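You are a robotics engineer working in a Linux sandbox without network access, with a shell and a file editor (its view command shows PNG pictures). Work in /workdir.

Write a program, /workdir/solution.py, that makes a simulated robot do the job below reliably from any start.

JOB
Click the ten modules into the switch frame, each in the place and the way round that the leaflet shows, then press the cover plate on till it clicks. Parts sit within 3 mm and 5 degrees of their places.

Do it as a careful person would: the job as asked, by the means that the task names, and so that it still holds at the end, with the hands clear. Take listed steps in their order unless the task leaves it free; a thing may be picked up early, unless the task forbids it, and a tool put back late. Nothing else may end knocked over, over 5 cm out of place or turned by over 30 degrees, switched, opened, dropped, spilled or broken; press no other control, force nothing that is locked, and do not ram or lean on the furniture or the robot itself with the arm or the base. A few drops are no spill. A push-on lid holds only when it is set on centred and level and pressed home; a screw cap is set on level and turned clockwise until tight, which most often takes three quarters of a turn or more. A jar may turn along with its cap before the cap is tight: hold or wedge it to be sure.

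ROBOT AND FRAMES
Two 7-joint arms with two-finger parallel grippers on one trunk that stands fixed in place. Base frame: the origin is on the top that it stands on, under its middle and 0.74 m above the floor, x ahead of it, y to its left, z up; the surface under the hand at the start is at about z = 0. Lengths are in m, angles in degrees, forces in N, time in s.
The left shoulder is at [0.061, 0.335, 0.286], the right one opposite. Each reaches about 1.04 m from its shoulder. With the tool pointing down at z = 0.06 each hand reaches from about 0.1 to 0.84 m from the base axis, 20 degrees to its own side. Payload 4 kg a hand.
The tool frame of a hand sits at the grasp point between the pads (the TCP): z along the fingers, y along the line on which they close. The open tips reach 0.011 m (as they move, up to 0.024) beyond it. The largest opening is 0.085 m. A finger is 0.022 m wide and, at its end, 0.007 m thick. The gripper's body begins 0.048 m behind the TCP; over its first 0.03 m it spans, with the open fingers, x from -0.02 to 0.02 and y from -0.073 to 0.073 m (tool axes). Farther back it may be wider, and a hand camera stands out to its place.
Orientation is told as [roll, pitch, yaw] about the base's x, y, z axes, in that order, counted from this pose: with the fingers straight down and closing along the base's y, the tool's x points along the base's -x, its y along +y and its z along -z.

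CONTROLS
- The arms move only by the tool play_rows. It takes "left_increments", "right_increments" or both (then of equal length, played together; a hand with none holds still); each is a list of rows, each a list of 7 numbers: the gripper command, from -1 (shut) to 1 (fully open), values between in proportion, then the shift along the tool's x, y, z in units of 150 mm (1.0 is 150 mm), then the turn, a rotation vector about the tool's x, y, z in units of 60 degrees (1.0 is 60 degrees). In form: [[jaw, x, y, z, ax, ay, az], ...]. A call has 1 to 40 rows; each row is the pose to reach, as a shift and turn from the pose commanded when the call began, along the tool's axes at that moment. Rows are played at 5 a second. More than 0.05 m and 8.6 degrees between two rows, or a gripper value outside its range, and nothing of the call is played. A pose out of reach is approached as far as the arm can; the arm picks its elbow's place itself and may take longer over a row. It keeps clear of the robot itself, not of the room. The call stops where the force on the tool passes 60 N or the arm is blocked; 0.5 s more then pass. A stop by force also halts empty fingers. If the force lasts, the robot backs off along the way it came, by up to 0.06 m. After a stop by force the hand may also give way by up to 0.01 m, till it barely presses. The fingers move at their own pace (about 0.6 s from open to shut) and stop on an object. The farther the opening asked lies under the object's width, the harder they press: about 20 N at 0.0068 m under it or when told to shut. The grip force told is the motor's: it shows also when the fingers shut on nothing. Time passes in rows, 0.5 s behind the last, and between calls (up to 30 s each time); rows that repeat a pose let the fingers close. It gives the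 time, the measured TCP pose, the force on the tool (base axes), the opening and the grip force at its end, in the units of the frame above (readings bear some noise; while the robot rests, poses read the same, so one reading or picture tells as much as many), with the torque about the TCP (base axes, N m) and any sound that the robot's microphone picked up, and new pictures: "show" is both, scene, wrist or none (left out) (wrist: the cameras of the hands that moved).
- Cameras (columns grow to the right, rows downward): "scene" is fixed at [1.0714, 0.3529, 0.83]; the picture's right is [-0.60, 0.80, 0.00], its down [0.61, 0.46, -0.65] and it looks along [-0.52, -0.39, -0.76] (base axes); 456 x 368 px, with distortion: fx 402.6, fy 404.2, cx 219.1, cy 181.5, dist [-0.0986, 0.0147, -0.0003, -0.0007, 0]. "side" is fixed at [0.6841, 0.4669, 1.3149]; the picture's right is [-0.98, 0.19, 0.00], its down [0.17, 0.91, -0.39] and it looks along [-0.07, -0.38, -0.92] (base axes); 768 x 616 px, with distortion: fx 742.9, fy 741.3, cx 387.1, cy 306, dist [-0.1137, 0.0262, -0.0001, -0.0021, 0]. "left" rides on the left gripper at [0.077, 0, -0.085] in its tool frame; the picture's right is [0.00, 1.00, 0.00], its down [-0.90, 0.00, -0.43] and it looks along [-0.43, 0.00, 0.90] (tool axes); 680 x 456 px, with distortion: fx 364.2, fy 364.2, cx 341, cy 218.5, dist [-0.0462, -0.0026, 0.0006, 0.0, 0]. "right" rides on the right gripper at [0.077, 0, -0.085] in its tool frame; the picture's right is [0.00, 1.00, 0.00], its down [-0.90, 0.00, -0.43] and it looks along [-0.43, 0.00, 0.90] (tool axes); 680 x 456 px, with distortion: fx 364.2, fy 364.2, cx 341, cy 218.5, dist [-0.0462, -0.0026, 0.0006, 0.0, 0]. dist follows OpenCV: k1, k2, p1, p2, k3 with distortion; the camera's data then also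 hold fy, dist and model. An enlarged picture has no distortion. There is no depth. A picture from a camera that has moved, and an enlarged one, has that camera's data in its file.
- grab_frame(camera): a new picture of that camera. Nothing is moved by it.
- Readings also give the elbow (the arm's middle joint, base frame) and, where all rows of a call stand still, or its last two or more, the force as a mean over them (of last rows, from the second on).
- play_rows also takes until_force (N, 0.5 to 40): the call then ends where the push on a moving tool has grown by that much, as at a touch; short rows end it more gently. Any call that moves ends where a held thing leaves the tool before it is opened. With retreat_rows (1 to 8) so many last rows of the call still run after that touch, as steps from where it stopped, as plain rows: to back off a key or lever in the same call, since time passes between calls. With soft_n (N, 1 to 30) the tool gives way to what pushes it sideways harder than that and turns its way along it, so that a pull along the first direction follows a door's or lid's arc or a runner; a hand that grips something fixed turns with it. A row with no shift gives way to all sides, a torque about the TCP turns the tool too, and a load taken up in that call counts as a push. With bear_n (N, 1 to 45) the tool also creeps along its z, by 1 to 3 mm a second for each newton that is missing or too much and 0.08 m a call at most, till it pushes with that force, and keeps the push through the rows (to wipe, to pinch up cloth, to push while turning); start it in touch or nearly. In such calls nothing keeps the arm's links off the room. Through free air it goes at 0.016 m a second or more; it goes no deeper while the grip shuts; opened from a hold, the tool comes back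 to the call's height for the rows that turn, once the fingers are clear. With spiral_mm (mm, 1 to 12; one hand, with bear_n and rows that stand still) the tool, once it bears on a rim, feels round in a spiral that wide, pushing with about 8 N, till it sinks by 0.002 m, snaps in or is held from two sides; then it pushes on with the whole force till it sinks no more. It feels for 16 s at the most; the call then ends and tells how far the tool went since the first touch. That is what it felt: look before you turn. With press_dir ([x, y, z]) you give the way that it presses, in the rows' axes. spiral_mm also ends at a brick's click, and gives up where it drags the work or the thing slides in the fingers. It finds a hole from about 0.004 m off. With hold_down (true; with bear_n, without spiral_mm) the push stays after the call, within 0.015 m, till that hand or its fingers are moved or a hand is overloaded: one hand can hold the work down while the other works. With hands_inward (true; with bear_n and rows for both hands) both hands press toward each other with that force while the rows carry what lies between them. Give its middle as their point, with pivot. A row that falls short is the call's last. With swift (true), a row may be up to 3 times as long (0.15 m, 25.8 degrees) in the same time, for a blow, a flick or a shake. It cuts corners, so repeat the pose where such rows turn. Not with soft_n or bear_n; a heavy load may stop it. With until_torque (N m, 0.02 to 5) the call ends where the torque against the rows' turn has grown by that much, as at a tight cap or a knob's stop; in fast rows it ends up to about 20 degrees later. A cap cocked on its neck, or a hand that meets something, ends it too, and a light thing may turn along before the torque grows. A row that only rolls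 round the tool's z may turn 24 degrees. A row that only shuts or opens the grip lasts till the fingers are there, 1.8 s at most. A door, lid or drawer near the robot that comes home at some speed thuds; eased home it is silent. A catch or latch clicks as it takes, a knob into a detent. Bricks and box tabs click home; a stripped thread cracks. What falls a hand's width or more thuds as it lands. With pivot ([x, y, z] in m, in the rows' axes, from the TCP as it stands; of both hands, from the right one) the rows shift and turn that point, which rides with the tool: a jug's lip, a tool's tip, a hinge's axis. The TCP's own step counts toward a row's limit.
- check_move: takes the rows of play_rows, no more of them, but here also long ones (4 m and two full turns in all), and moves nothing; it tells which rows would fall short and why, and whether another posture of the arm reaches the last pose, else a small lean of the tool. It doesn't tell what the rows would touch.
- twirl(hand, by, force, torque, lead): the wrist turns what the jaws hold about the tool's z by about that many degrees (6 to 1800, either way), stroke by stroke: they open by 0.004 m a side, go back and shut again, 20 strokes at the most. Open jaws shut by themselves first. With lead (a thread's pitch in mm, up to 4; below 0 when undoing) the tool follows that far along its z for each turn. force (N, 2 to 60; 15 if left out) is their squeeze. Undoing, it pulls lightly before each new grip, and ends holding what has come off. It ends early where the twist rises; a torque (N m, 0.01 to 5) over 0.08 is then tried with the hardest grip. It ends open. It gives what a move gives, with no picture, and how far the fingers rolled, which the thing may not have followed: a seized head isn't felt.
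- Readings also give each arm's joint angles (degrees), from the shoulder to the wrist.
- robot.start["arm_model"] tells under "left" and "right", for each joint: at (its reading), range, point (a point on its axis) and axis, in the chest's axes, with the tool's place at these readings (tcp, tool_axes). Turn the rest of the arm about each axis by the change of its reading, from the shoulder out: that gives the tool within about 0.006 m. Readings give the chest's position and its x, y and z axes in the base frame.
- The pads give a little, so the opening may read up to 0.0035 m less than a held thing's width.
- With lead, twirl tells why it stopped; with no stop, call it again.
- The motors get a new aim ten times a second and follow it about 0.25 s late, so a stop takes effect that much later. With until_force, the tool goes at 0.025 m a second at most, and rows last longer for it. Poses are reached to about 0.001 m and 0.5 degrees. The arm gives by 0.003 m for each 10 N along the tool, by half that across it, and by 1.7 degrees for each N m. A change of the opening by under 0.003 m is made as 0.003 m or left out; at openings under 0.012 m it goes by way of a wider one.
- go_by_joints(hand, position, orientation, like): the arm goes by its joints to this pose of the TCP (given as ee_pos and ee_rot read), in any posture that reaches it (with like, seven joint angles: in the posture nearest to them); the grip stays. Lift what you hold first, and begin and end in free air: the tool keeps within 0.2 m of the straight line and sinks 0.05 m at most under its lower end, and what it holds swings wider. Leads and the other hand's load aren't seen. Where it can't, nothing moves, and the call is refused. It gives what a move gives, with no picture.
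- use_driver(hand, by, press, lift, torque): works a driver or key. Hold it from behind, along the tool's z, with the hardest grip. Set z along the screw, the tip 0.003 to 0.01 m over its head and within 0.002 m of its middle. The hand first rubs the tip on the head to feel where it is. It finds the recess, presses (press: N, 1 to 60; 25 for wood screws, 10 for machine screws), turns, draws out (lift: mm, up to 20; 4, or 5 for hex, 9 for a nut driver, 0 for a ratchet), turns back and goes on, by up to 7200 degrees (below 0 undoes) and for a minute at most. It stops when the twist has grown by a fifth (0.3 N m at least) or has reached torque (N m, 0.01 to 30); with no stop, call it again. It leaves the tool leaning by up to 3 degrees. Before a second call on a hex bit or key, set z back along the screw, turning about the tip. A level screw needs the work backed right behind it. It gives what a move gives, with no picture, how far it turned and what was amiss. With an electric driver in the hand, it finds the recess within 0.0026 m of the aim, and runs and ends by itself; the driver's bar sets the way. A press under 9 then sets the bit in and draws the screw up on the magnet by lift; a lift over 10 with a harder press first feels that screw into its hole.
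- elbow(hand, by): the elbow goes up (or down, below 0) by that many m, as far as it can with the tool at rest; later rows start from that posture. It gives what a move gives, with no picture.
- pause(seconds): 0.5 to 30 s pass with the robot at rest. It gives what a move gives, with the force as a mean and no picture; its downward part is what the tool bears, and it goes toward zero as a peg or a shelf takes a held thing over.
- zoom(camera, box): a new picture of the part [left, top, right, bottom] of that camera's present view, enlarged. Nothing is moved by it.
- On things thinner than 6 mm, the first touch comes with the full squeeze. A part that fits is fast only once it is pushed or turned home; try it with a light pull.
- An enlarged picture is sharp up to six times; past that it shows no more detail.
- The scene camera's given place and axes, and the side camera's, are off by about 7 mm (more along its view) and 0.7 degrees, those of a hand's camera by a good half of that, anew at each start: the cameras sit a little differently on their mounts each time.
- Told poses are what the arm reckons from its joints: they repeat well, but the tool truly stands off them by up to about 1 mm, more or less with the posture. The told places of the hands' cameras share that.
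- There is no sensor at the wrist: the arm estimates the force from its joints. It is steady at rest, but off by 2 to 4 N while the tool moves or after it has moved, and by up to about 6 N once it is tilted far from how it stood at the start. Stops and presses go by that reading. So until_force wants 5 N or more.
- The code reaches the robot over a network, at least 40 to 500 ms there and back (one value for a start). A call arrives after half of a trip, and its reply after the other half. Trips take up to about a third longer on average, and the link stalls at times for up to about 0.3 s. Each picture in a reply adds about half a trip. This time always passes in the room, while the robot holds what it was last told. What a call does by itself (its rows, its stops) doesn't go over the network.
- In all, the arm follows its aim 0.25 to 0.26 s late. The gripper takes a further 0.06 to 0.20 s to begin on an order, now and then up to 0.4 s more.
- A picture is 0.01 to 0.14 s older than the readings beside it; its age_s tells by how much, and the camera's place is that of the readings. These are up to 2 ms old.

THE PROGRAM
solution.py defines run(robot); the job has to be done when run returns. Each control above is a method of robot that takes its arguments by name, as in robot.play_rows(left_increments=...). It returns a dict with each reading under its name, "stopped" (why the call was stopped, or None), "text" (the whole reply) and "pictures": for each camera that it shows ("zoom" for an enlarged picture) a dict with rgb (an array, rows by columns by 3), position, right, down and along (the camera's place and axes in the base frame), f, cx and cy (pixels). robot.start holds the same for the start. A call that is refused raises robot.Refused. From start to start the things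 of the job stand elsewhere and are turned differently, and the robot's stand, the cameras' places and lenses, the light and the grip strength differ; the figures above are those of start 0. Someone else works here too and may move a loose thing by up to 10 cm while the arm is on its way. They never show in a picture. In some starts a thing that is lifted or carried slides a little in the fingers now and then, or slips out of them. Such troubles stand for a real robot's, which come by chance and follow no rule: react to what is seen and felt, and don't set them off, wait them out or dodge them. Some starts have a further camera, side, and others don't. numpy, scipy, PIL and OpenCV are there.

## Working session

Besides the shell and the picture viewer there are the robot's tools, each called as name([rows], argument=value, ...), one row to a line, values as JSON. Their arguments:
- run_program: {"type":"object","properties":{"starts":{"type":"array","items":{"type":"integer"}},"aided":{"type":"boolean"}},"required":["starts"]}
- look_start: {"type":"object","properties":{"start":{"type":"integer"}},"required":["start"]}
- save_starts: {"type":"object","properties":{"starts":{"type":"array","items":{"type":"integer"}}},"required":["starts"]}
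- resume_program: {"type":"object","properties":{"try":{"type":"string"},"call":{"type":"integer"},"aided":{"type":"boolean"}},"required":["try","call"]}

Start 0 reads:
t: 0.0
left_ee_pos: [0.436, 0.1455, 0.308]
left_ee_rot: [0.0, 0.0, 0.0]
left_contact_force: [0.0, 0.0, 0.0]
left_moment: [0.0, 0.0, 0.0]
left_finger_gap: 0.0852
left_finger_force: 0.0
left_joint angles: [8.3, 17.4, -24.0, 87.3, 7.1, 76.9, 147.0]
left_elbow: [0.1832, 0.318, 0.6881]
right_ee_pos: [0.4128, -0.2025, 0.3292]
right_ee_rot: [0.1, -0.1, 0.1]
right_contact_force: [0.0, 0.0, 0.0]
right_moment: [0.0, 0.0, 0.0]
right_finger_gap: 0.0852
right_finger_force: 0.0
right_joint angles: [-20.3, 14.8, -51.2, 91.2, 11.7, 79.5, 148.0]
right_elbow: [0.153, -0.3729, 0.6942]
chest position: [0.0001, 0.0001, 0.2856]
chest axes: [[1.0, 0.0004, 0.0], [-0.0004, 1.0, 0.0], [0.0, 0.0, 1.0]]
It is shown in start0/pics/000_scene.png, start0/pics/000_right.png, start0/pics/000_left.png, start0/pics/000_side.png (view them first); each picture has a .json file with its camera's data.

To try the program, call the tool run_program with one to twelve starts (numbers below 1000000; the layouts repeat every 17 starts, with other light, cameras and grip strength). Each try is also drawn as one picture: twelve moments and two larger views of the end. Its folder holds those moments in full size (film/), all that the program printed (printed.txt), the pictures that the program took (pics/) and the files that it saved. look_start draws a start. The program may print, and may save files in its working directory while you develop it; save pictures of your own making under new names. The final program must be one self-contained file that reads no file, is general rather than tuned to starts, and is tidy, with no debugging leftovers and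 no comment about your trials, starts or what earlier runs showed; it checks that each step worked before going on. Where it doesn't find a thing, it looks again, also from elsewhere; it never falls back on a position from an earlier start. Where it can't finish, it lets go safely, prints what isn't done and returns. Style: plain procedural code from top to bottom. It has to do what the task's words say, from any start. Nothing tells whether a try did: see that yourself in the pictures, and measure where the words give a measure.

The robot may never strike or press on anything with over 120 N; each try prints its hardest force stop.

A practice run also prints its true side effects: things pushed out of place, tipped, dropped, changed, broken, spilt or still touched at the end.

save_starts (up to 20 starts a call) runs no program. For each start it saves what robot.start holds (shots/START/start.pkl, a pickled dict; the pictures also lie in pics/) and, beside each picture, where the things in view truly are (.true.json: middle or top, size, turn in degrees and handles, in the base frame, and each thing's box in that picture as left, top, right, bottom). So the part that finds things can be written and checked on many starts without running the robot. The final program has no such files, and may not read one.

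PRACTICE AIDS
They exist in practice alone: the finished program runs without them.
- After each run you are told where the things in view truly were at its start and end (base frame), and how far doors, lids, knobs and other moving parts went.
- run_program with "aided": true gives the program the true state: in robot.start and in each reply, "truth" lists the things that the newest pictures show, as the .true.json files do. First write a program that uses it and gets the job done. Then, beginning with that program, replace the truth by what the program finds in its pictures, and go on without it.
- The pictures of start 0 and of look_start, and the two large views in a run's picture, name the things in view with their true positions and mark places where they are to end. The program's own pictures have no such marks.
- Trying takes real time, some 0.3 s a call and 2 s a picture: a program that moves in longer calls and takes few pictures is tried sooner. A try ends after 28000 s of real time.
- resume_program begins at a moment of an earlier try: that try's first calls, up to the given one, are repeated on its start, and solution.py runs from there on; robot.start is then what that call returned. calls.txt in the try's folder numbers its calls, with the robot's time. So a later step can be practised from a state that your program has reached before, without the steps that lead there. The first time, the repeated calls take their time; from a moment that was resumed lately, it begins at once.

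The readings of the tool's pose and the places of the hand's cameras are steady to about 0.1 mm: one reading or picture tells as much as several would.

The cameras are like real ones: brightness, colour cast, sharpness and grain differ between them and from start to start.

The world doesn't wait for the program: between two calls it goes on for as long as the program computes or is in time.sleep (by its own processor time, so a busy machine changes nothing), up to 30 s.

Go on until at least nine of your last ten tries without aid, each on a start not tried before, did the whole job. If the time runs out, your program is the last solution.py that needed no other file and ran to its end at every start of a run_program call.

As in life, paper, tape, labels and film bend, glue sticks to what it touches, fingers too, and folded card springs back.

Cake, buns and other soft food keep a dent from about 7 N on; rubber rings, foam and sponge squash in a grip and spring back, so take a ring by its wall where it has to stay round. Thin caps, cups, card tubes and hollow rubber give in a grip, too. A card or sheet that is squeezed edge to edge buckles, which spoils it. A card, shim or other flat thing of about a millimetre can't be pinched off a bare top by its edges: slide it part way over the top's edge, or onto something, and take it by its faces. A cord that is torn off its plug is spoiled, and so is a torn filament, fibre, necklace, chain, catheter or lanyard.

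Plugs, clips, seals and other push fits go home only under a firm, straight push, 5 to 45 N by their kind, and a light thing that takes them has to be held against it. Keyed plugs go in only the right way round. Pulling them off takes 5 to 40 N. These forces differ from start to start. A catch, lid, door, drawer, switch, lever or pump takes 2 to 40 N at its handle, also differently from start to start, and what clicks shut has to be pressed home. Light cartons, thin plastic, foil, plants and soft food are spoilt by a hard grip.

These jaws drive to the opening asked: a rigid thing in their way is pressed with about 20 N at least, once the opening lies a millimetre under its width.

```bash
cd /workdir; ls -laR . | head -50; cat start0/pics/*.json
```

```text
.:
total 16
drwxr-xr-x  4 agent agent 4096 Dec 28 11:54 .
drwxr-xr-x 22 root  root  4096 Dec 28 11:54 ..
drwxr-xr-x  2 agent agent 4096 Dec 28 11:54 pics
drwxr-xr-x  3 agent agent 4096 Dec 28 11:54 start0

./pics:
total 8
drwxr-xr-x 2 agent agent 4096 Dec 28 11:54 .
drwxr-xr-x 4 agent agent 4096 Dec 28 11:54 ..

./start0:
total 12
drwxr-xr-x 3 agent agent 4096 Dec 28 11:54 .
drwxr-xr-x 4 agent agent 4096 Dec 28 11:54 ..
drwxr-xr-x 2 agent agent 4096 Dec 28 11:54 pics

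./start0/pics:
total 1656
drwxr-xr-x 2 agent agent   4096 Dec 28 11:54 .
drwxr-xr-x 3 agent agent   4096 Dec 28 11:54 ..
-rw-r--r-- 1 agent agent    271 Jan  1  1970 000_left.json
-rw-r--r-- 1 agent agent 365884 Jan  1  1970 000_left.png
-rw-r--r-- 1 agent agent    272 Jan  1  1970 000_right.json
-rw-r--r-- 1 agent agent 409910 Jan  1  1970 000_right.png
-rw-r--r-- 1 agent agent    273 Jan  1  1970 000_scene.json
-rw-r--r-- 1 agent agent 269661 Jan  1  1970 000_scene.png
-rw-r--r-- 1 agent agent    277 Jan  1  1970 000_side.json
-rw-r--r-- 1 agent agent 614696 Jan  1  1970 000_side.png
{"position": [0.359, 0.146, 0.3929], "right": [-0.0002, 1.0, -0.0006], "down": [0.9028, 0.0005, 0.4301], "along": [0.4301, -0.0005, -0.9028], "f": 364.2, "cx": 341.0, "cy": 218.5, "fy": 364.2, "dist": [-0.0462, -0.0026, 0.0006, 0.0, 0], "model": "radial", "age_s": 0.019}{"position": [0.3364, -0.2027, 0.4133], "right": [-0.0003, 1.0, 0.0006], "down": [0.9016, 0.0001, 0.4325], "along": [0.4325, 0.0007, -0.9016], "f": 364.2, "cx": 341.0, "cy": 218.5, "fy": 364.2, "dist": [-0.0462, -0.0026, 0.0006, 0.0, 0], "model": "radial", "age_s": 0.034}{"position": [1.0714, 0.3529, 0.83], "right": [-0.6016, 0.7988, 0.0], "down": [0.6063, 0.4566, -0.651], "along": [-0.52, -0.3916, -0.7591], "f": 402.6, "cx": 219.1, "cy": 181.5, "fy": 404.2, "dist": [-0.0986, 0.0147, -0.0003, -0.0007, 0], "model": "radial", "age_s": 0.057}{"position": [0.6841, 0.4669, 1.3149], "right": [-0.9822, 0.1878, 0.0], "down": [0.1732, 0.9062, -0.3858], "along": [-0.0724, -0.379, -0.9226], "f": 742.9, "cx": 387.1, "cy": 306.0, "fy": 741.3, "dist": [-0.1137, 0.0262, -0.0001, -0.0021, 0], "model": "radial", "age_s": 0.081}
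```

View /workdir/start0/pics/000_scene.png

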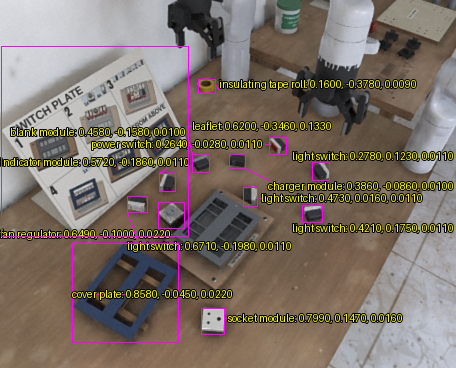

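View /workdir/start0/pics/000_side.png

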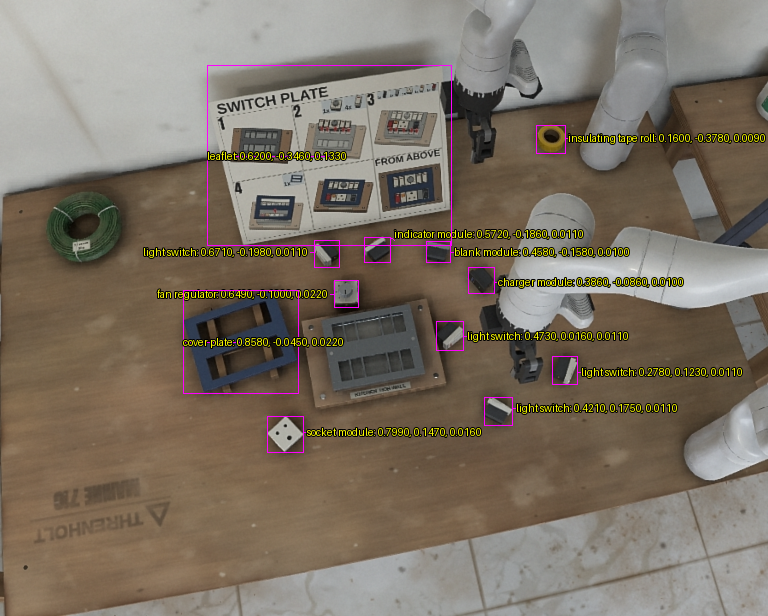

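View /workdir/start0/pics/000_left.png

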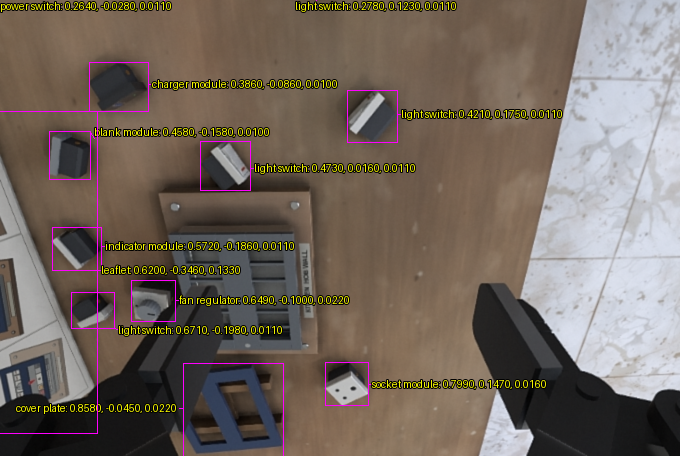

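View /workdir/start0/pics/000_right.png

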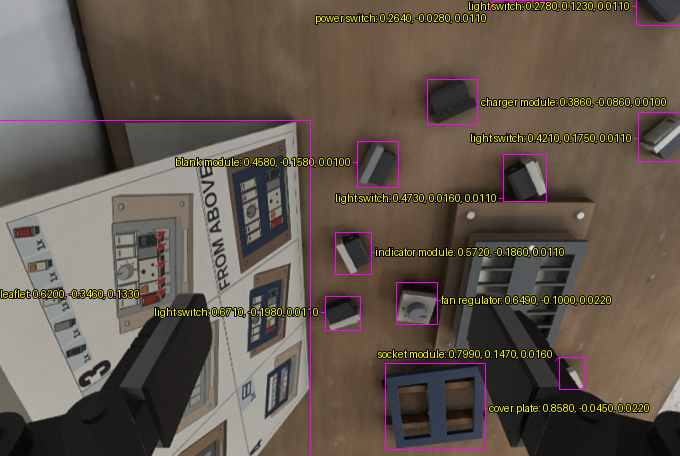

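save_starts(starts=[0,1,2,3,4,5,6,7,8,9,10,11,12,13,14,15,16])

```text
shots/0: start.pkl, pics/000_scene.true.json, pics/000_right.true.json, pics/000_left.true.json, pics/000_side.true.json
shots/1: start.pkl, pics/000_scene.true.json, pics/000_right.true.json, pics/000_left.true.json, pics/000_side.true.json
shots/2: start.pkl, pics/000_scene.true.json, pics/000_right.true.json, pics/000_left.true.json, pics/000_side.true.json
shots/3: start.pkl, pics/000_scene.true.json, pics/000_right.true.json, pics/000_left.true.json, pics/000_side.true.json
shots/4: start.pkl, pics/000_scene.true.json, pics/000_right.true.json, pics/000_left.true.json, pics/000_side.true.json
shots/5: start.pkl, pics/000_scene.true.json, pics/000_right.true.json, pics/000_left.true.json, pics/000_side.true.json
shots/6: start.pkl, pics/000_scene.true.json, pics/000_right.true.json, pics/000_left.true.json, pics/000_side.true.json
shots/7: start.pkl, pics/000_scene.true.json, pics/000_right.true.json, pics/000_left.true.json, pics/000_side.true.json
shots/8: start.pkl, pics/000_scene.true.json, pics/000_right.true.json, pics/000_left.true.json, pics/000_side.true.json
shots/9: start.pkl, pics/000_scene.true.json, pics/000_right.true.json, pics/000_left.true.json, pics/000_side.true.json
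shots/10: start.pkl, pics/000_scene.true.json, pics/000_right.true.json, pics/000_left.true.json, pics/000_side.true.json
shots/11: start.pkl, pics/000_scene.true.json, pics/000_right.true.json, pics/000_left.true.json, pics/000_side.true.json
shots/12: start.pkl, pics/000_scene.true.json, pics/000_right.true.json, pics/000_left.true.json, pics/000_side.true.json
shots/13: start.pkl, pics/000_scene.true.json, pics/000_right.true.json, pics/000_left.true.json, pics/000_side.true.json
shots/14: start.pkl, pics/000_scene.true.json, pics/000_right.true.json, pics/000_left.true.json, pics/000_side.true.json
shots/15: start.pkl, pics/000_scene.true.json, pics/000_right.true.json, pics/000_left.true.json, pics/000_side.true.json
shots/16: start.pkl, pics/000_scene.true.json, pics/000_right.true.json, pics/000_left.true.json, pics/000_side.true.json
```

```bash
cd /workdir; nproc; free -g; python3 -c "import numpy, scipy, cv2, PIL, sys; print(sys.version, numpy.__version__, scipy.__version__, cv2.__version__, PIL.__version__)"; pip list 2>/dev/null | head -50
```

```text
2
               total        used        free      shared  buff/cache   available
Mem:               3           0           3           0           0           3
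Swap:              0           0           0
3.13.15 (main, Aug  5 2026, 12:25:43) [GCC 15.3.0] 2.3.5 1.16.1 4.12.0 12.3.0
```

```bash
cd /workdir; ls shots/0 shots/0/pics; cat shots/0/pics/000_side.true.json; echo; python3 -c "
import pickle
d=pickle.load(open('shots/0/start.pkl','rb'))
for k,v in d.items():
    if k!='pictures': print(k, repr(v)[:2500])
for k,v in d['pictures'].items(): print(k, {a:(b if a!='rgb' else b.shape) for a,b in v.items()})
"
```

```text
shots/0:
pics
start.pkl

shots/0/pics:
000_left.json
000_left.png
000_left.true.json
000_right.json
000_right.png
000_right.true.json
000_scene.json
000_scene.png
000_scene.true.json
000_side.json
000_side.png
000_side.true.json
{"time_s": 0.0, "things": [{"name": "light switch", "centre": [0.473, 0.016, 0.011], "size": [0.022, 0.045, 0.035], "yaw": -56.0, "tilt": 85, "foot_top_z": [-0.002, 0.023], "box": [436, 321, 463, 350]}, {"name": "light switch", "centre": [0.421, 0.175, 0.011], "size": [0.022, 0.045, 0.035], "yaw": 51.0, "tilt": 85, "foot_top_z": [-0.002, 0.023], "box": [484, 397, 512, 425]}, {"name": "fan regulator", "centre": [0.649, -0.1, 0.022], "size": [0.044, 0.045, 0.043], "yaw": -8.0, "tilt": 0, "foot_top_z": [0.0, 0.043], "box": [334, 280, 358, 307]}, {"name": "light switch", "centre": [0.278, 0.123, 0.011], "size": [0.022, 0.045, 0.035], "yaw": -32.0, "tilt": 85, "foot_top_z": [-0.002, 0.023], "box": [552, 356, 577, 384]}, {"name": "light switch", "centre": [0.671, -0.198, 0.011], "size": [0.022, 0.045, 0.035], "yaw": -153.0, "tilt": 85, "foot_top_z": [-0.002, 0.023], "box": [314, 240, 339, 267]}, {"name": "power switch", "centre": [0.264, -0.028, 0.011], "size": [0.022, 0.045, 0.035], "yaw": 156.0, "tilt": 85, "foot_top_z": [-0.002, 0.023]}, {"name": "indicator module", "centre": [0.572, -0.186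, 0.011], "size": [0.022, 0.045, 0.034], "yaw": 115.0, "tilt": 85, "foot_top_z": [-0.002, 0.023], "box": [364, 237, 390, 262]}, {"name": "socket module", "centre": [0.799, 0.147, 0.016], "size": [0.044, 0.045, 0.031], "yaw": 34.0, "tilt": 0, "foot_top_z": [0.0, 0.031], "box": [267, 416, 303, 452]}, {"name": "blank module", "centre": [0.458, -0.158, 0.01], "size": [0.022, 0.045, 0.031], "yaw": 66.0, "tilt": 85, "foot_top_z": [-0.002, 0.023], "box": [426, 241, 450, 262]}, {"name": "charger module", "centre": [0.386, -0.086, 0.01], "size": [0.022, 0.045, 0.031], "yaw": -154.0, "tilt": 85, "foot_top_z": [-0.002, 0.023], "box": [468, 267, 494, 293]}, {"name": "cover plate", "centre": [0.858, -0.045, 0.022], "size": [0.178, 0.148, 0.008], "yaw": -171.0, "tilt": 0, "foot_top_z": [0.018, 0.026], "box": [183, 290, 298, 393]}, {"name": "leaflet", "centre": [0.62, -0.346, 0.133], "size": [0.42, 0.193, 0.265], "yaw": -180.0, "tilt": 0, "foot_top_z": [0.0, 0.265], "box": [207, 65, 451, 245]}, {"name": "insulating tape roll", "centre": [0.16, -0.378, 0.009], "size": [0.058, 0.058, 0.018], "yaw": -180.0, "tilt": 0, "foot_top_z": [0.0, 0.018], "box": [536, 125, 565, 153]}]}
stopped None
text 't: 0.0\nleft_ee_pos: [0.436, 0.1455, 0.308]\nleft_ee_rot: [0.0, 0.0, 0.0]\nleft_contact_force: [0.0, 0.0, 0.0]\nleft_moment: [0.0, 0.0, 0.0]\nleft_finger_gap: 0.0852\nleft_finger_force: 0.0\nleft_joint angles: [8.3, 17.4, -24.0, 87.3, 7.1, 76.9, 147.0]\nleft_elbow: [0.1832, 0.318, 0.6881]\nright_ee_pos: [0.4128, -0.2025, 0.3292]\nright_ee_rot: [0.1, -0.1, 0.1]\nright_contact_force: [0.0, 0.0, 0.0]\nright_moment: [0.0, 0.0, 0.0]\nright_finger_gap: 0.0852\nright_finger_force: 0.0\nright_joint angles: [-20.3, 14.8, -51.2, 91.2, 11.7, 79.5, 148.0]\nright_elbow: [0.153, -0.3729, 0.6942]\nchest position: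 [0.0001, 0.0001, 0.2856]\nchest axes: [[1.0, 0.0004, 0.0], [-0.0004, 1.0, 0.0], [0.0, 0.0, 1.0]]'
t 0.0
left_ee_pos [0.436, 0.1455, 0.308]
left_ee_rot [0.0, 0.0, 0.0]
left_contact_force [0.0, 0.0, 0.0]
left_moment [0.0, 0.0, 0.0]
left_finger_gap 0.0852
left_finger_force 0.0
left_joint angles [8.3, 17.4, -24.0, 87.3, 7.1, 76.9, 147.0]
left_elbow [0.1832, 0.318, 0.6881]
right_ee_pos [0.4128, -0.2025, 0.3292]
right_ee_rot [0.1, -0.1, 0.1]
right_contact_force [0.0, 0.0, 0.0]
right_moment [0.0, 0.0, 0.0]
right_finger_gap 0.0852
right_finger_force 0.0
right_joint angles [-20.3, 14.8, -51.2, 91.2, 11.7, 79.5, 148.0]
right_elbow [0.153, -0.3729, 0.6942]
chest position [0.0001, 0.0001, 0.2856]
chest axes [[1.0, 0.0004, 0.0], [-0.0004, 1.0, 0.0], [0.0, 0.0, 1.0]]
arm_model {'left': {'at': [8.35, 17.38, -23.98, 87.26, 7.14, 76.89, 147.0], 'range': [[-175.0, 175.0], [-126.0, 126.0], [-175.0, 175.0], [2.0, 145.0], [-175.0, 175.0], [-117.0, 117.0], [-175.0, 175.0]], 'point': [[0.06, 0.33, -0.1283], [0.0608, 0.3353, 0.0], [0.1239, 0.3325, 0.2008], [0.1828, 0.318, 0.4024], [0.3498, 0.2021, 0.3558], [0.4362, 0.1458, 0.3318], [0.4361, 0.1456, 0.1643]], 'axis': [[0.0, 0.0, -1.0], [0.1452, 0.9894, 0.0], [0.2956, -0.0434, 0.9543], [0.5164, 0.8477, -0.1214], [0.8169, -0.5302, -0.2269], [0.5443, 0.8389, -0.0004], [-0.0002, -0.0003, -1.0]], 'slides': [False, False, False, False, False, False, False], 'tcp': [0.436, 0.1455, 0.0223], 'tool_axes': [[-1.0, -0.0004, 0.0002], [-0.0004, 1.0, -0.0003], [-0.0002, -0.0003, -1.0]]}, 'right': {'at': [-20.32, 14.75, -51.19, 91.17, 11.66, 79.53, 147.98], 'range': [[-175.0, 175.0], [-126.0, 126.0], [-175.0, 175.0], [2.0, 145.0], [-175.0, 175.0], [-117.0, 117.0], [-175.0, 175.0]], 'point': [[0.06, -0.33, -0.1283], [0.0581, -0.335, 0.0], [0.1062, -0.3596, 0.2035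], [0.1533, -0.3728, 0.4082], [0.324, -0.2586, 0.3721], [0.4122, -0.2031, 0.3531], [0.4125, -0.2028, 0.1856]], 'axis': [[0.0, 0.0, 1.0], [0.3472, 0.9378, 0.0], [-0.2388, 0.0884, -0.967], [-0.4891, 0.8494, 0.1984], [-0.8339, -0.522, 0.1793], [-0.5307, 0.8476, -0.0004], [-0.0023, -0.001, 1.0]], 'slides': [False, False, False, False, False, False, False], 'tcp': [0.4128, -0.2027, 0.0436], 'tool_axes': [[-1.0, -0.0005, -0.0023], [-0.0005, 1.0, 0.001], [0.0023, 0.001, -1.0]]}}
scene {'position': array([1.0714, 0.3529, 0.83  ]), 'right': array([-0.6016,  0.7988,  0.    ]), 'down': array([ 0.6063,  0.4566, -0.651 ]), 'along': array([-0.52  , -0.3916, -0.7591]), 'f': 402.6, 'cx': 219.1, 'cy': 181.5, 'fy': 404.2, 'dist': array([-0.0986,  0.0147, -0.0003, -0.0007,  0.    ]), 'model': 'radial', 'age_s': 0.057, 'rgb': (368, 456, 3)}
right {'position': array([ 0.3364, -0.2027,  0.4133]), 'right': array([-3.e-04,  1.e+00,  6.e-04]), 'down': array([9.016e-01, 1.000e-04, 4.325e-01]), 'along': array([ 4.325e-01,  7.000e-04, -9.016e-01]), 'f': 364.2, 'cx': 341.0, 'cy': 218.5, 'fy': 364.2, 'dist': array([-0.0462, -0.0026,  0.0006,  0.    ,  0.    ]), 'model': 'radial', 'age_s': 0.034, 'rgb': (456, 680, 3)}
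left {'position': array([0.359 , 0.146 , 0.3929]), 'right': array([-2.e-04,  1.e+00, -6.e-04]), 'down': array([9.028e-01, 5.000e-04, 4.301e-01]), 'along': array([ 4.301e-01, -5.000e-04, -9.028e-01]), 'f': 364.2, 'cx': 341.0, 'cy': 218.5, 'fy': 364.2, 'dist': array([-0.0462, -0.0026,  0.0006,  0.    ,  0.    ]), 'model': 'radial', 'age_s': 0.019, 'rgb': (456, 680, 3)}
side {'position': array([0.6841, 0.4669, 1.3149]), 'right': array([-0.9822,  0.1878,  0.    ]), 'down': array([ 0.1732,  0.9062, -0.3858]), 'along': array([-0.0724, -0.379 , -0.9226]), 'f': 742.9, 'cx': 387.1, 'cy': 306.0, 'fy': 741.3, 'dist': array([-1.137e-01,  2.620e-02, -1.000e-04, -2.100e-03,  0.000e+00]), 'model': 'radial', 'age_s': 0.081, 'rgb': (616, 768, 3)}
```

```bash
cd /workdir; mkdir -p dev view; cat > dev/tr.py <<'E'
import json,glob,pickle,numpy as np
def truth(s):
    out={}
    for f in glob.glob(f'shots/{s}/pics/*.true.json'):
        for t in json.load(open(f))['things']:
            out[(t['name'],tuple(t['centre']))]=t
    return list(out.values())
if __name__=='__main__':
  for s in range(17):
    d=pickle.load(open(f'shots/{s}/start.pkl','rb'))
    print('START',s, d['left_ee_pos'],d['right_ee_pos'],d['chest position'], d['pictures']['scene']['position'], d['pictures']['scene']['rgb'].shape,d['pictures']['left']['rgb'].shape, d['pictures']['left']['f'], d['arm_model']['left']['point'][1])
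    if s<5:
      for t in sorted(truth(s),key=lambda t:t['name']): print('   ',t['name'],t['centre'],t['size'],t['yaw'],t['tilt'],{k:v for k,v in t.items() if k not in('name','centre','size','yaw','tilt','box','foot_top_z')})
    else:
      for t in sorted(truth(s),key=lambda t:t['name']):
        if t['name'] in('leaflet','cover plate') or 'frame' in t['name']: print('   ',t['name'],t['centre'],t['size'],t['yaw'],t['tilt'])
      print('   ',[ (t['name'][:5],t['tilt']) for t in sorted(truth(s),key=lambda t:t['name'])])
E
python3 dev/tr.py
```

```text
START 0 [0.436, 0.1455, 0.308] [0.4128, -0.2025, 0.3292] [0.0001, 0.0001, 0.2856] [1.0714 0.3529 0.83  ] (368, 456, 3) (456, 680, 3) 364.2 [0.0608, 0.3353, 0.0]
    blank module [0.458, -0.158, 0.01] [0.022, 0.045, 0.031] 66.0 85 {}
    charger module [0.386, -0.086, 0.01] [0.022, 0.045, 0.031] -154.0 85 {}
    cover plate [0.858, -0.045, 0.022] [0.178, 0.148, 0.008] -171.0 0 {}
    fan regulator [0.649, -0.1, 0.022] [0.044, 0.045, 0.043] -8.0 0 {}
    indicator module [0.572, -0.186, 0.011] [0.022, 0.045, 0.034] 115.0 85 {}
    insulating tape roll [0.16, -0.378, 0.009] [0.058, 0.058, 0.018] -180.0 0 {}
    leaflet [0.62, -0.346, 0.133] [0.42, 0.193, 0.265] -180.0 0 {}
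    light switch [0.473, 0.016, 0.011] [0.022, 0.045, 0.035] -56.0 85 {}
    light switch [0.421, 0.175, 0.011] [0.022, 0.045, 0.035] 51.0 85 {}
    light switch [0.278, 0.123, 0.011] [0.022, 0.045, 0.035] -32.0 85 {}
    light switch [0.671, -0.198, 0.011] [0.022, 0.045, 0.035] -153.0 85 {}
    power switch [0.264, -0.028, 0.011] [0.022, 0.045, 0.035] 156.0 85 {}
    socket module [0.799, 0.147, 0.016] [0.044, 0.045, 0.031] 34.0 0 {}
START 1 [0.4403, 0.1321, 0.2545] [0.3857, -0.2503, 0.3328] [0.0002, -0.0, 0.2859] [1.2988 0.4308 0.7149] (368, 456, 3) (456, 680, 3) 364.2 [0.0606, 0.3353, 0.0]
    blank module [0.346, -0.152, 0.01] [0.022, 0.045, 0.031] -170.0 85 {}
    charger module [0.495, -0.107, 0.01] [0.022, 0.045, 0.031] 0.0 85 {}
    cover plate [0.907, -0.132, 0.022] [0.178, 0.148, 0.008] -164.0 0 {}
    fan regulator [0.589, -0.113, 0.022] [0.044, 0.045, 0.043] 34.0 0 {}
    indicator module [0.269, 0.141, 0.011] [0.022, 0.045, 0.034] -168.0 85 {}
    insulating tape roll [0.16, -0.378, 0.009] [0.058, 0.058, 0.018] -180.0 0 {}
    leaflet [0.679, -0.346, 0.133] [0.42, 0.193, 0.265] -178.0 0 {}
    light switch [0.351, -0.309, 0.011] [0.022, 0.045, 0.035] 90.0 85 {}
    light switch [0.436, -0.047, 0.011] [0.022, 0.045, 0.035] 13.0 85 {}
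    light switch [0.545, 0.142, 0.011] [0.022, 0.045, 0.035] -135.0 85 {}
    light switch [0.134, -0.069, 0.011] [0.022, 0.045, 0.035] 142.0 85 {}
    power switch [0.41, -0.149, 0.011] [0.022, 0.045, 0.035] -154.0 85 {}
    socket module [0.815, 0.023, 0.016] [0.044, 0.045, 0.031] 92.0 0 {}
START 2 [0.496, 0.2217, 0.2737] [0.4857, -0.2438, 0.2619] [-0.0001, -0.0, 0.2856] [1.3497 0.7612 0.9845] (368, 456, 3) (456, 680, 3) 364.2 [0.0582, 0.3351, 0.0]
    blank module [0.535, -0.135, 0.01] [0.022, 0.045, 0.031] 25.0 85 {}
    charger module [0.462, -0.025, 0.01] [0.022, 0.045, 0.031] -79.0 85 {}
    cover plate [0.865, -0.095, 0.022] [0.178, 0.148, 0.008] -175.0 0 {}
    fan regulator [0.455, 0.173, 0.022] [0.044, 0.045, 0.043] 106.0 0 {}
    indicator module [0.264, 0.101, 0.011] [0.022, 0.045, 0.034] 0.0 85 {}
    insulating tape roll [0.16, -0.378, 0.009] [0.058, 0.058, 0.018] -180.0 0 {}
    leaflet [0.572, -0.309, 0.133] [0.42, 0.193, 0.265] -179.0 0 {}
    light switch [0.384, 0.143, 0.011] [0.022, 0.045, 0.035] 63.0 85 {}
    light switch [0.399, -0.101, 0.011] [0.022, 0.045, 0.035] 10.0 85 {}
    light switch [0.146, -0.131, 0.011] [0.022, 0.045, 0.035] -139.0 85 {}
    light switch [0.682, -0.11, 0.011] [0.022, 0.045, 0.035] -79.0 85 {}
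    power switch [0.245, 0.003, 0.011] [0.022, 0.045, 0.035] -173.0 85 {}
    socket module [0.868, 0.074, 0.016] [0.044, 0.045, 0.031] -7.0 0 {}
START 3 [0.4319, 0.1588, 0.3192] [0.5048, -0.3566, 0.3325] [0.0001, 0.0001, 0.2858] [1.0872 0.346  0.9077] (368, 456, 3) (456, 680, 3) 364.2 [0.0598, 0.3354, 0.0]
    blank module [0.42, -0.013, 0.01] [0.022, 0.045, 0.031] 77.0 85 {}
    charger module [0.486, 0.214, 0.01] [0.022, 0.045, 0.031] -125.0 85 {}
    cover plate [0.894, -0.085, 0.022] [0.178, 0.148, 0.008] -175.0 0 {}
    fan regulator [0.32, -0.131, 0.022] [0.044, 0.045, 0.043] 82.0 0 {}
    indicator module [0.403, 0.164, 0.011] [0.022, 0.045, 0.034] -160.0 85 {}
    leaflet [0.631, -0.352, 0.133] [0.42, 0.193, 0.265] -179.0 0 {}
    light switch [0.345, -0.229, 0.011] [0.022, 0.045, 0.035] 88.0 85 {}
    light switch [0.33, 0.159, 0.011] [0.022, 0.045, 0.035] -122.0 85 {}
    light switch [0.707, -0.143, 0.011] [0.022, 0.045, 0.035] -17.0 85 {}
    light switch [0.638, -0.153, 0.011] [0.022, 0.045, 0.035] -149.0 85 {}
    power switch [0.146, 0.044, 0.011] [0.022, 0.045, 0.035] -119.0 85 {}
    socket module [0.75, 0.136, 0.016] [0.044, 0.045, 0.031] 46.0 0 {}
START 4 [0.448, 0.1062, 0.2755] [0.4354, -0.3249, 0.2877] [-0.0, -0.0001, 0.2859] [1.3605 0.3255 1.118 ] (368, 456, 3) (456, 680, 3) 364.2 [0.0608, 0.3353, 0.0]
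    blank module [0.503, -0.183, 0.01] [0.022, 0.045, 0.031] 15.0 85 {}
    charger module [0.455, 0.155, 0.01] [0.022, 0.045, 0.031] 19.0 85 {}
    cover plate [0.93, 0.014, 0.022] [0.178, 0.148, 0.008] 173.0 0 {}
    fan regulator [0.188, -0.092, 0.022] [0.044, 0.045, 0.043] 127.0 0 {}
    indicator module [0.34, -0.14, 0.011] [0.022, 0.045, 0.034] -48.0 85 {}
    insulating tape roll [0.16, -0.378, 0.009] [0.058, 0.058, 0.018] -180.0 0 {}
    leaflet [0.659, -0.346, 0.133] [0.42, 0.193, 0.265] -180.0 0 {}
    light switch [0.779, -0.132, 0.011] [0.022, 0.045, 0.035] 28.0 85 {}
    light switch [0.4, -0.333, 0.011] [0.022, 0.045, 0.035] 44.0 85 {}
    light switch [0.219, 0.003, 0.011] [0.022, 0.045, 0.035] -88.0 85 {}
    light switch [0.429, -0.072, 0.011] [0.022, 0.045, 0.035] 72.0 85 {}
    power switch [0.285, 0.082, 0.011] [0.022, 0.045, 0.035] 5.0 85 {}
    socket module [0.758, 0.196, 0.016] [0.044, 0.045, 0.031] 132.0 0 {}
START 5 [0.4484, 0.1023, 0.2872] [0.4815, -0.4012, 0.3493] [0.0002, 0.0001, 0.2858] [1.1171 0.3667 0.7605] (368, 456, 3) (456, 680, 3) 364.2 [0.0608, 0.3353, 0.0]
    cover plate [0.85, -0.107, 0.022] [0.178, 0.148, 0.008] 146.0 0
    leaflet [0.593, -0.347, 0.133] [0.42, 0.193, 0.265] -179.0 0
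    [('blank', 85), ('charg', 85), ('cover', 0), ('fan r', 0), ('indic', 85), ('leafl', 0), ('light', 85), ('light', 85), ('light', 85), ('light', 85), ('power', 85), ('socke', 0)]
START 6 [0.4312, 0.1594, 0.356] [0.4071, -0.2139, 0.272] [-0.0001, -0.0001, 0.2858] [-0.1497  0.224   0.7086] (368, 456, 3) (456, 680, 3) 364.2 [0.0601, 0.3354, 0.0]
    cover plate [0.863, -0.092, 0.022] [0.178, 0.148, 0.008] -171.0 0
    leaflet [0.62, -0.346, 0.133] [0.42, 0.193, 0.265] -180.0 0
    [('blank', 85), ('charg', 85), ('cover', 0), ('fan r', 0), ('indic', 85), ('insul', 0), ('leafl', 0), ('light', 85), ('light', 85), ('light', 85), ('light', 85), ('power', 85), ('socke', 0)]
START 7 [0.366, 0.0862, 0.3413] [0.498, -0.2184, 0.2748] [-0.0, 0.0, 0.2857] [1.2896 0.6012 1.0823] (368, 456, 3) (456, 680, 3) 364.2 [0.0622, 0.3349, 0.0]
    cover plate [0.891, -0.095, 0.022] [0.178, 0.148, 0.008] 168.0 0
    leaflet [0.579, -0.341, 0.133] [0.42, 0.193, 0.265] 179.0 0
    [('blank', 85), ('charg', 85), ('cover', 0), ('fan r', 0), ('indic', 85), ('leafl', 0), ('light', 85), ('light', 85), ('light', 85), ('light', 85), ('power', 85), ('socke', 0)]
START 8 [0.4345, 0.1503, 0.3322] [0.4863, -0.2428, 0.2688] [-0.0001, -0.0001, 0.2859] [1.1318 0.5898 0.9086] (368, 456, 3) (456, 680, 3) 364.2 [0.0603, 0.3354, 0.0]
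    cover plate [0.919, -0.118, 0.022] [0.178, 0.148, 0.008] 149.0 0
    leaflet [0.616, -0.347, 0.133] [0.42, 0.193, 0.265] -179.0 0
    [('blank', 85), ('charg', 85), ('cover', 0), ('fan r', 0), ('indic', 85), ('insul', 0), ('leafl', 0), ('light', 85), ('light', 85), ('light', 85), ('light', 85), ('power', 85), ('socke', 0)]
START 9 [0.3692, 0.0726, 0.3496] [0.3901, -0.2425, 0.3351] [-0.0001, -0.0001, 0.2857] [1.0576 0.6357 0.6631] (368, 456, 3) (456, 680, 3) 364.2 [0.0623, 0.3349, 0.0]
    cover plate [0.824, -0.069, 0.022] [0.178, 0.148, 0.008] -178.0 0
    leaflet [0.627, -0.342, 0.133] [0.42, 0.193, 0.265] -179.0 0
    [('blank', 85), ('charg', 85), ('cover', 0), ('fan r', 0), ('indic', 85), ('insul', 0), ('leafl', 0), ('light', 85), ('light', 85), ('light', 85), ('light', 85), ('power', 85), ('socke', 0)]
START 10 [0.3669, 0.0822, 0.3436] [0.5242, -0.3442, 0.2767] [-0.0001, -0.0, 0.2858] [1.1926 0.2589 0.7898] (368, 456, 3) (456, 680, 3) 364.2 [0.0623, 0.3348, 0.0]
    cover plate [0.876, -0.05, 0.022] [0.178, 0.148, 0.008] -153.0 0
    leaflet [0.62, -0.346, 0.133] [0.42, 0.193, 0.265] -180.0 0
    [('blank', 85), ('charg', 85), ('cover', 0), ('fan r', 0), ('indic', 85), ('leafl', 0), ('light', 85), ('light', 85), ('light', 85), ('light', 85), ('power', 85), ('socke', 0)]
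START 11 [0.442, 0.1275, 0.2726] [0.4085, -0.2108, 0.3477] [0.0001, 0.0001, 0.2858] [1.2821 0.4447 0.6988] (368, 456, 3) (456, 680, 3) 364.2 [0.0602, 0.3354, 0.0]
    cover plate [0.869, -0.094, 0.022] [0.178, 0.148, 0.008] -159.0 0
    leaflet [0.72, -0.34, 0.133] [0.42, 0.193, 0.265] -180.0 0
    [('blank', 85), ('charg', 85), ('cover', 0), ('fan r', 0), ('indic', 85), ('leafl', 0), ('light', 85), ('light', 85), ('light', 85), ('light', 85), ('power', 85), ('socke', 0)]
START 12 [0.4437, 0.1199, 0.3328] [0.3955, -0.2336, 0.3333] [-0.0002, -0.0, 0.2857] [1.4094 0.5669 1.0695] (368, 456, 3) (456, 680, 3) 364.2 [0.0612, 0.3352, 0.0]
    cover plate [0.945, -0.023, 0.022] [0.178, 0.148, 0.008] 166.0 0
    leaflet [0.652, -0.332, 0.133] [0.42, 0.193, 0.265] -180.0 0
    [('blank', 85), ('charg', 85), ('cover', 0), ('fan r', 0), ('indic', 85), ('insul', 0), ('leafl', 0), ('light', 85), ('light', 85), ('light', 85), ('light', 85), ('power', 85), ('socke', 0)]
START 13 [0.5397, 0.0668, 0.2833] [0.4316, -0.3305, 0.2759] [-0.0002, -0.0002, 0.2859] [-0.0588  0.279   0.8174] (368, 456, 3) (456, 680, 3) 364.2 [0.0612, 0.3352, 0.0]
    cover plate [0.642, -0.063, 0.022] [0.178, 0.148, 0.008] -178.0 0
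    leaflet [0.419, -0.353, 0.133] [0.42, 0.193, 0.265] 179.0 0
    [('batte', 0), ('blank', 85), ('charg', 85), ('cover', 0), ('fan r', 0), ('indic', 85), ('leafl', 0), ('light', 85), ('light', 85), ('light', 85), ('light', 85), ('power', 85), ('socke', 0)]
START 14 [0.4405, 0.1315, 0.2599] [0.4039, -0.2188, 0.279] [-0.0001, 0.0003, 0.2858] [1.5049 0.424  0.9961] (368, 456, 3) (456, 680, 3) 364.2 [0.0601, 0.3354, 0.0]
    cover plate [0.908, -0.128, 0.022] [0.178, 0.148, 0.008] 176.0 0
    leaflet [0.62, -0.346, 0.133] [0.42, 0.193, 0.265] -180.0 0
    [('blank', 85), ('charg', 85), ('cover', 0), ('fan r', 0), ('indic', 85), ('insul', 0), ('leafl', 0), ('light', 85), ('light', 85), ('light', 85), ('light', 85), ('power', 85), ('socke', 0)]
START 15 [0.4388, 0.138, 0.2575] [0.4199, -0.187, 0.3512] [0.0, 0.0, 0.2857] [1.3503 0.4751 0.6394] (368, 456, 3) (456, 680, 3) 364.2 [0.06, 0.3354, 0.0]
    cover plate [0.915, -0.119, 0.022] [0.178, 0.148, 0.008] -173.0 0
    leaflet [0.62, -0.346, 0.133] [0.42, 0.193, 0.265] -180.0 0
    [('blank', 85), ('charg', 85), ('cover', 0), ('fan r', 0), ('indic', 85), ('leafl', 0), ('light', 85), ('light', 85), ('light', 85), ('light', 85), ('power', 85), ('socke', 0)]
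START 16 [0.5715, 0.3991, 0.254] [0.4393, -0.1394, 0.2728] [0.0, 0.0001, 0.2859] [-0.8278 -0.2809  1.2782] (368, 456, 3) (456, 680, 3) 364.2 [0.0622, 0.3349, 0.0]
    cover plate [0.547, 0.419, 0.022] [0.178, 0.148, 0.008] -150.0 0
    leaflet [0.613, -0.019, 0.133] [0.42, 0.193, 0.265] -135.0 0
    [('batte', 0), ('blank', 85), ('charg', 85), ('cover', 0), ('fan r', 0), ('indic', 85), ('insul', 0), ('leafl', 0), ('light', 85), ('light', 85), ('light', 85), ('light', 85), ('power', 85), ('socke', 0)]
```

```bash
cd /workdir; python3 -c "
import cv2,numpy as np
ims=[cv2.resize(cv2.imread(f'shots/{s}/pics/000_side.png'),(640,512),interpolation=cv2.INTER_AREA) for s in range(17)]
for i,im in enumerate(ims): cv2.putText(im,str(i),(10,30),0,1,(0,0,255),2)
ims.append(ims[0]*0)
for k in range(3):
  g=ims[6*k:6*k+6]
  cv2.imwrite(f'view/sides{k}.png',np.vstack([np.hstack(g[:3]),np.hstack(g[3:])]))
"
```

```text
(no output)
```

View /workdir/view/sides0.png

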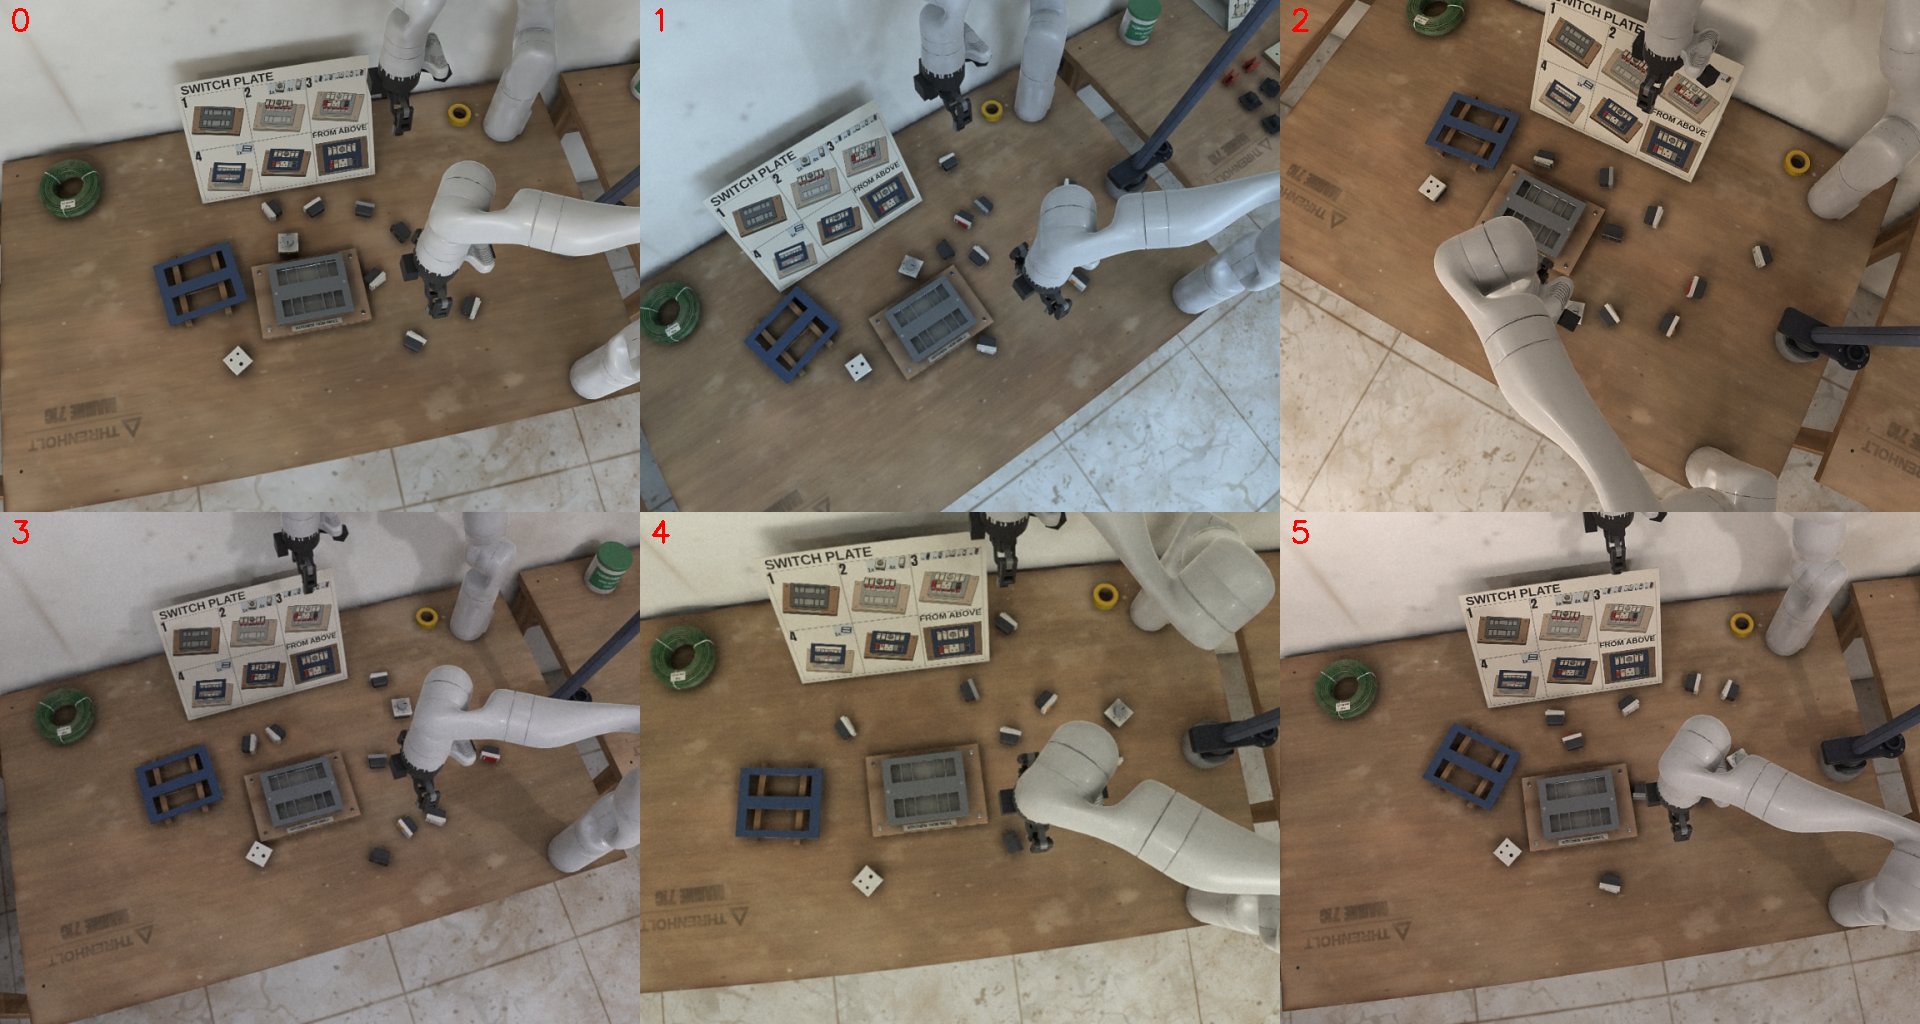

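```bash
cd /workdir; ls shots/*/pics/000_side.png | wc -l; ls shots/*/pics/000_side.png
```

```text
17
shots/0/pics/000_side.png
shots/1/pics/000_side.png
shots/10/pics/000_side.png
shots/11/pics/000_side.png
shots/12/pics/000_side.png
shots/13/pics/000_side.png
shots/14/pics/000_side.png
shots/15/pics/000_side.png
shots/16/pics/000_side.png
shots/2/pics/000_side.png
shots/3/pics/000_side.png
shots/4/pics/000_side.png
shots/5/pics/000_side.png
shots/6/pics/000_side.png
shots/7/pics/000_side.png
shots/8/pics/000_side.png
shots/9/pics/000_side.png
```

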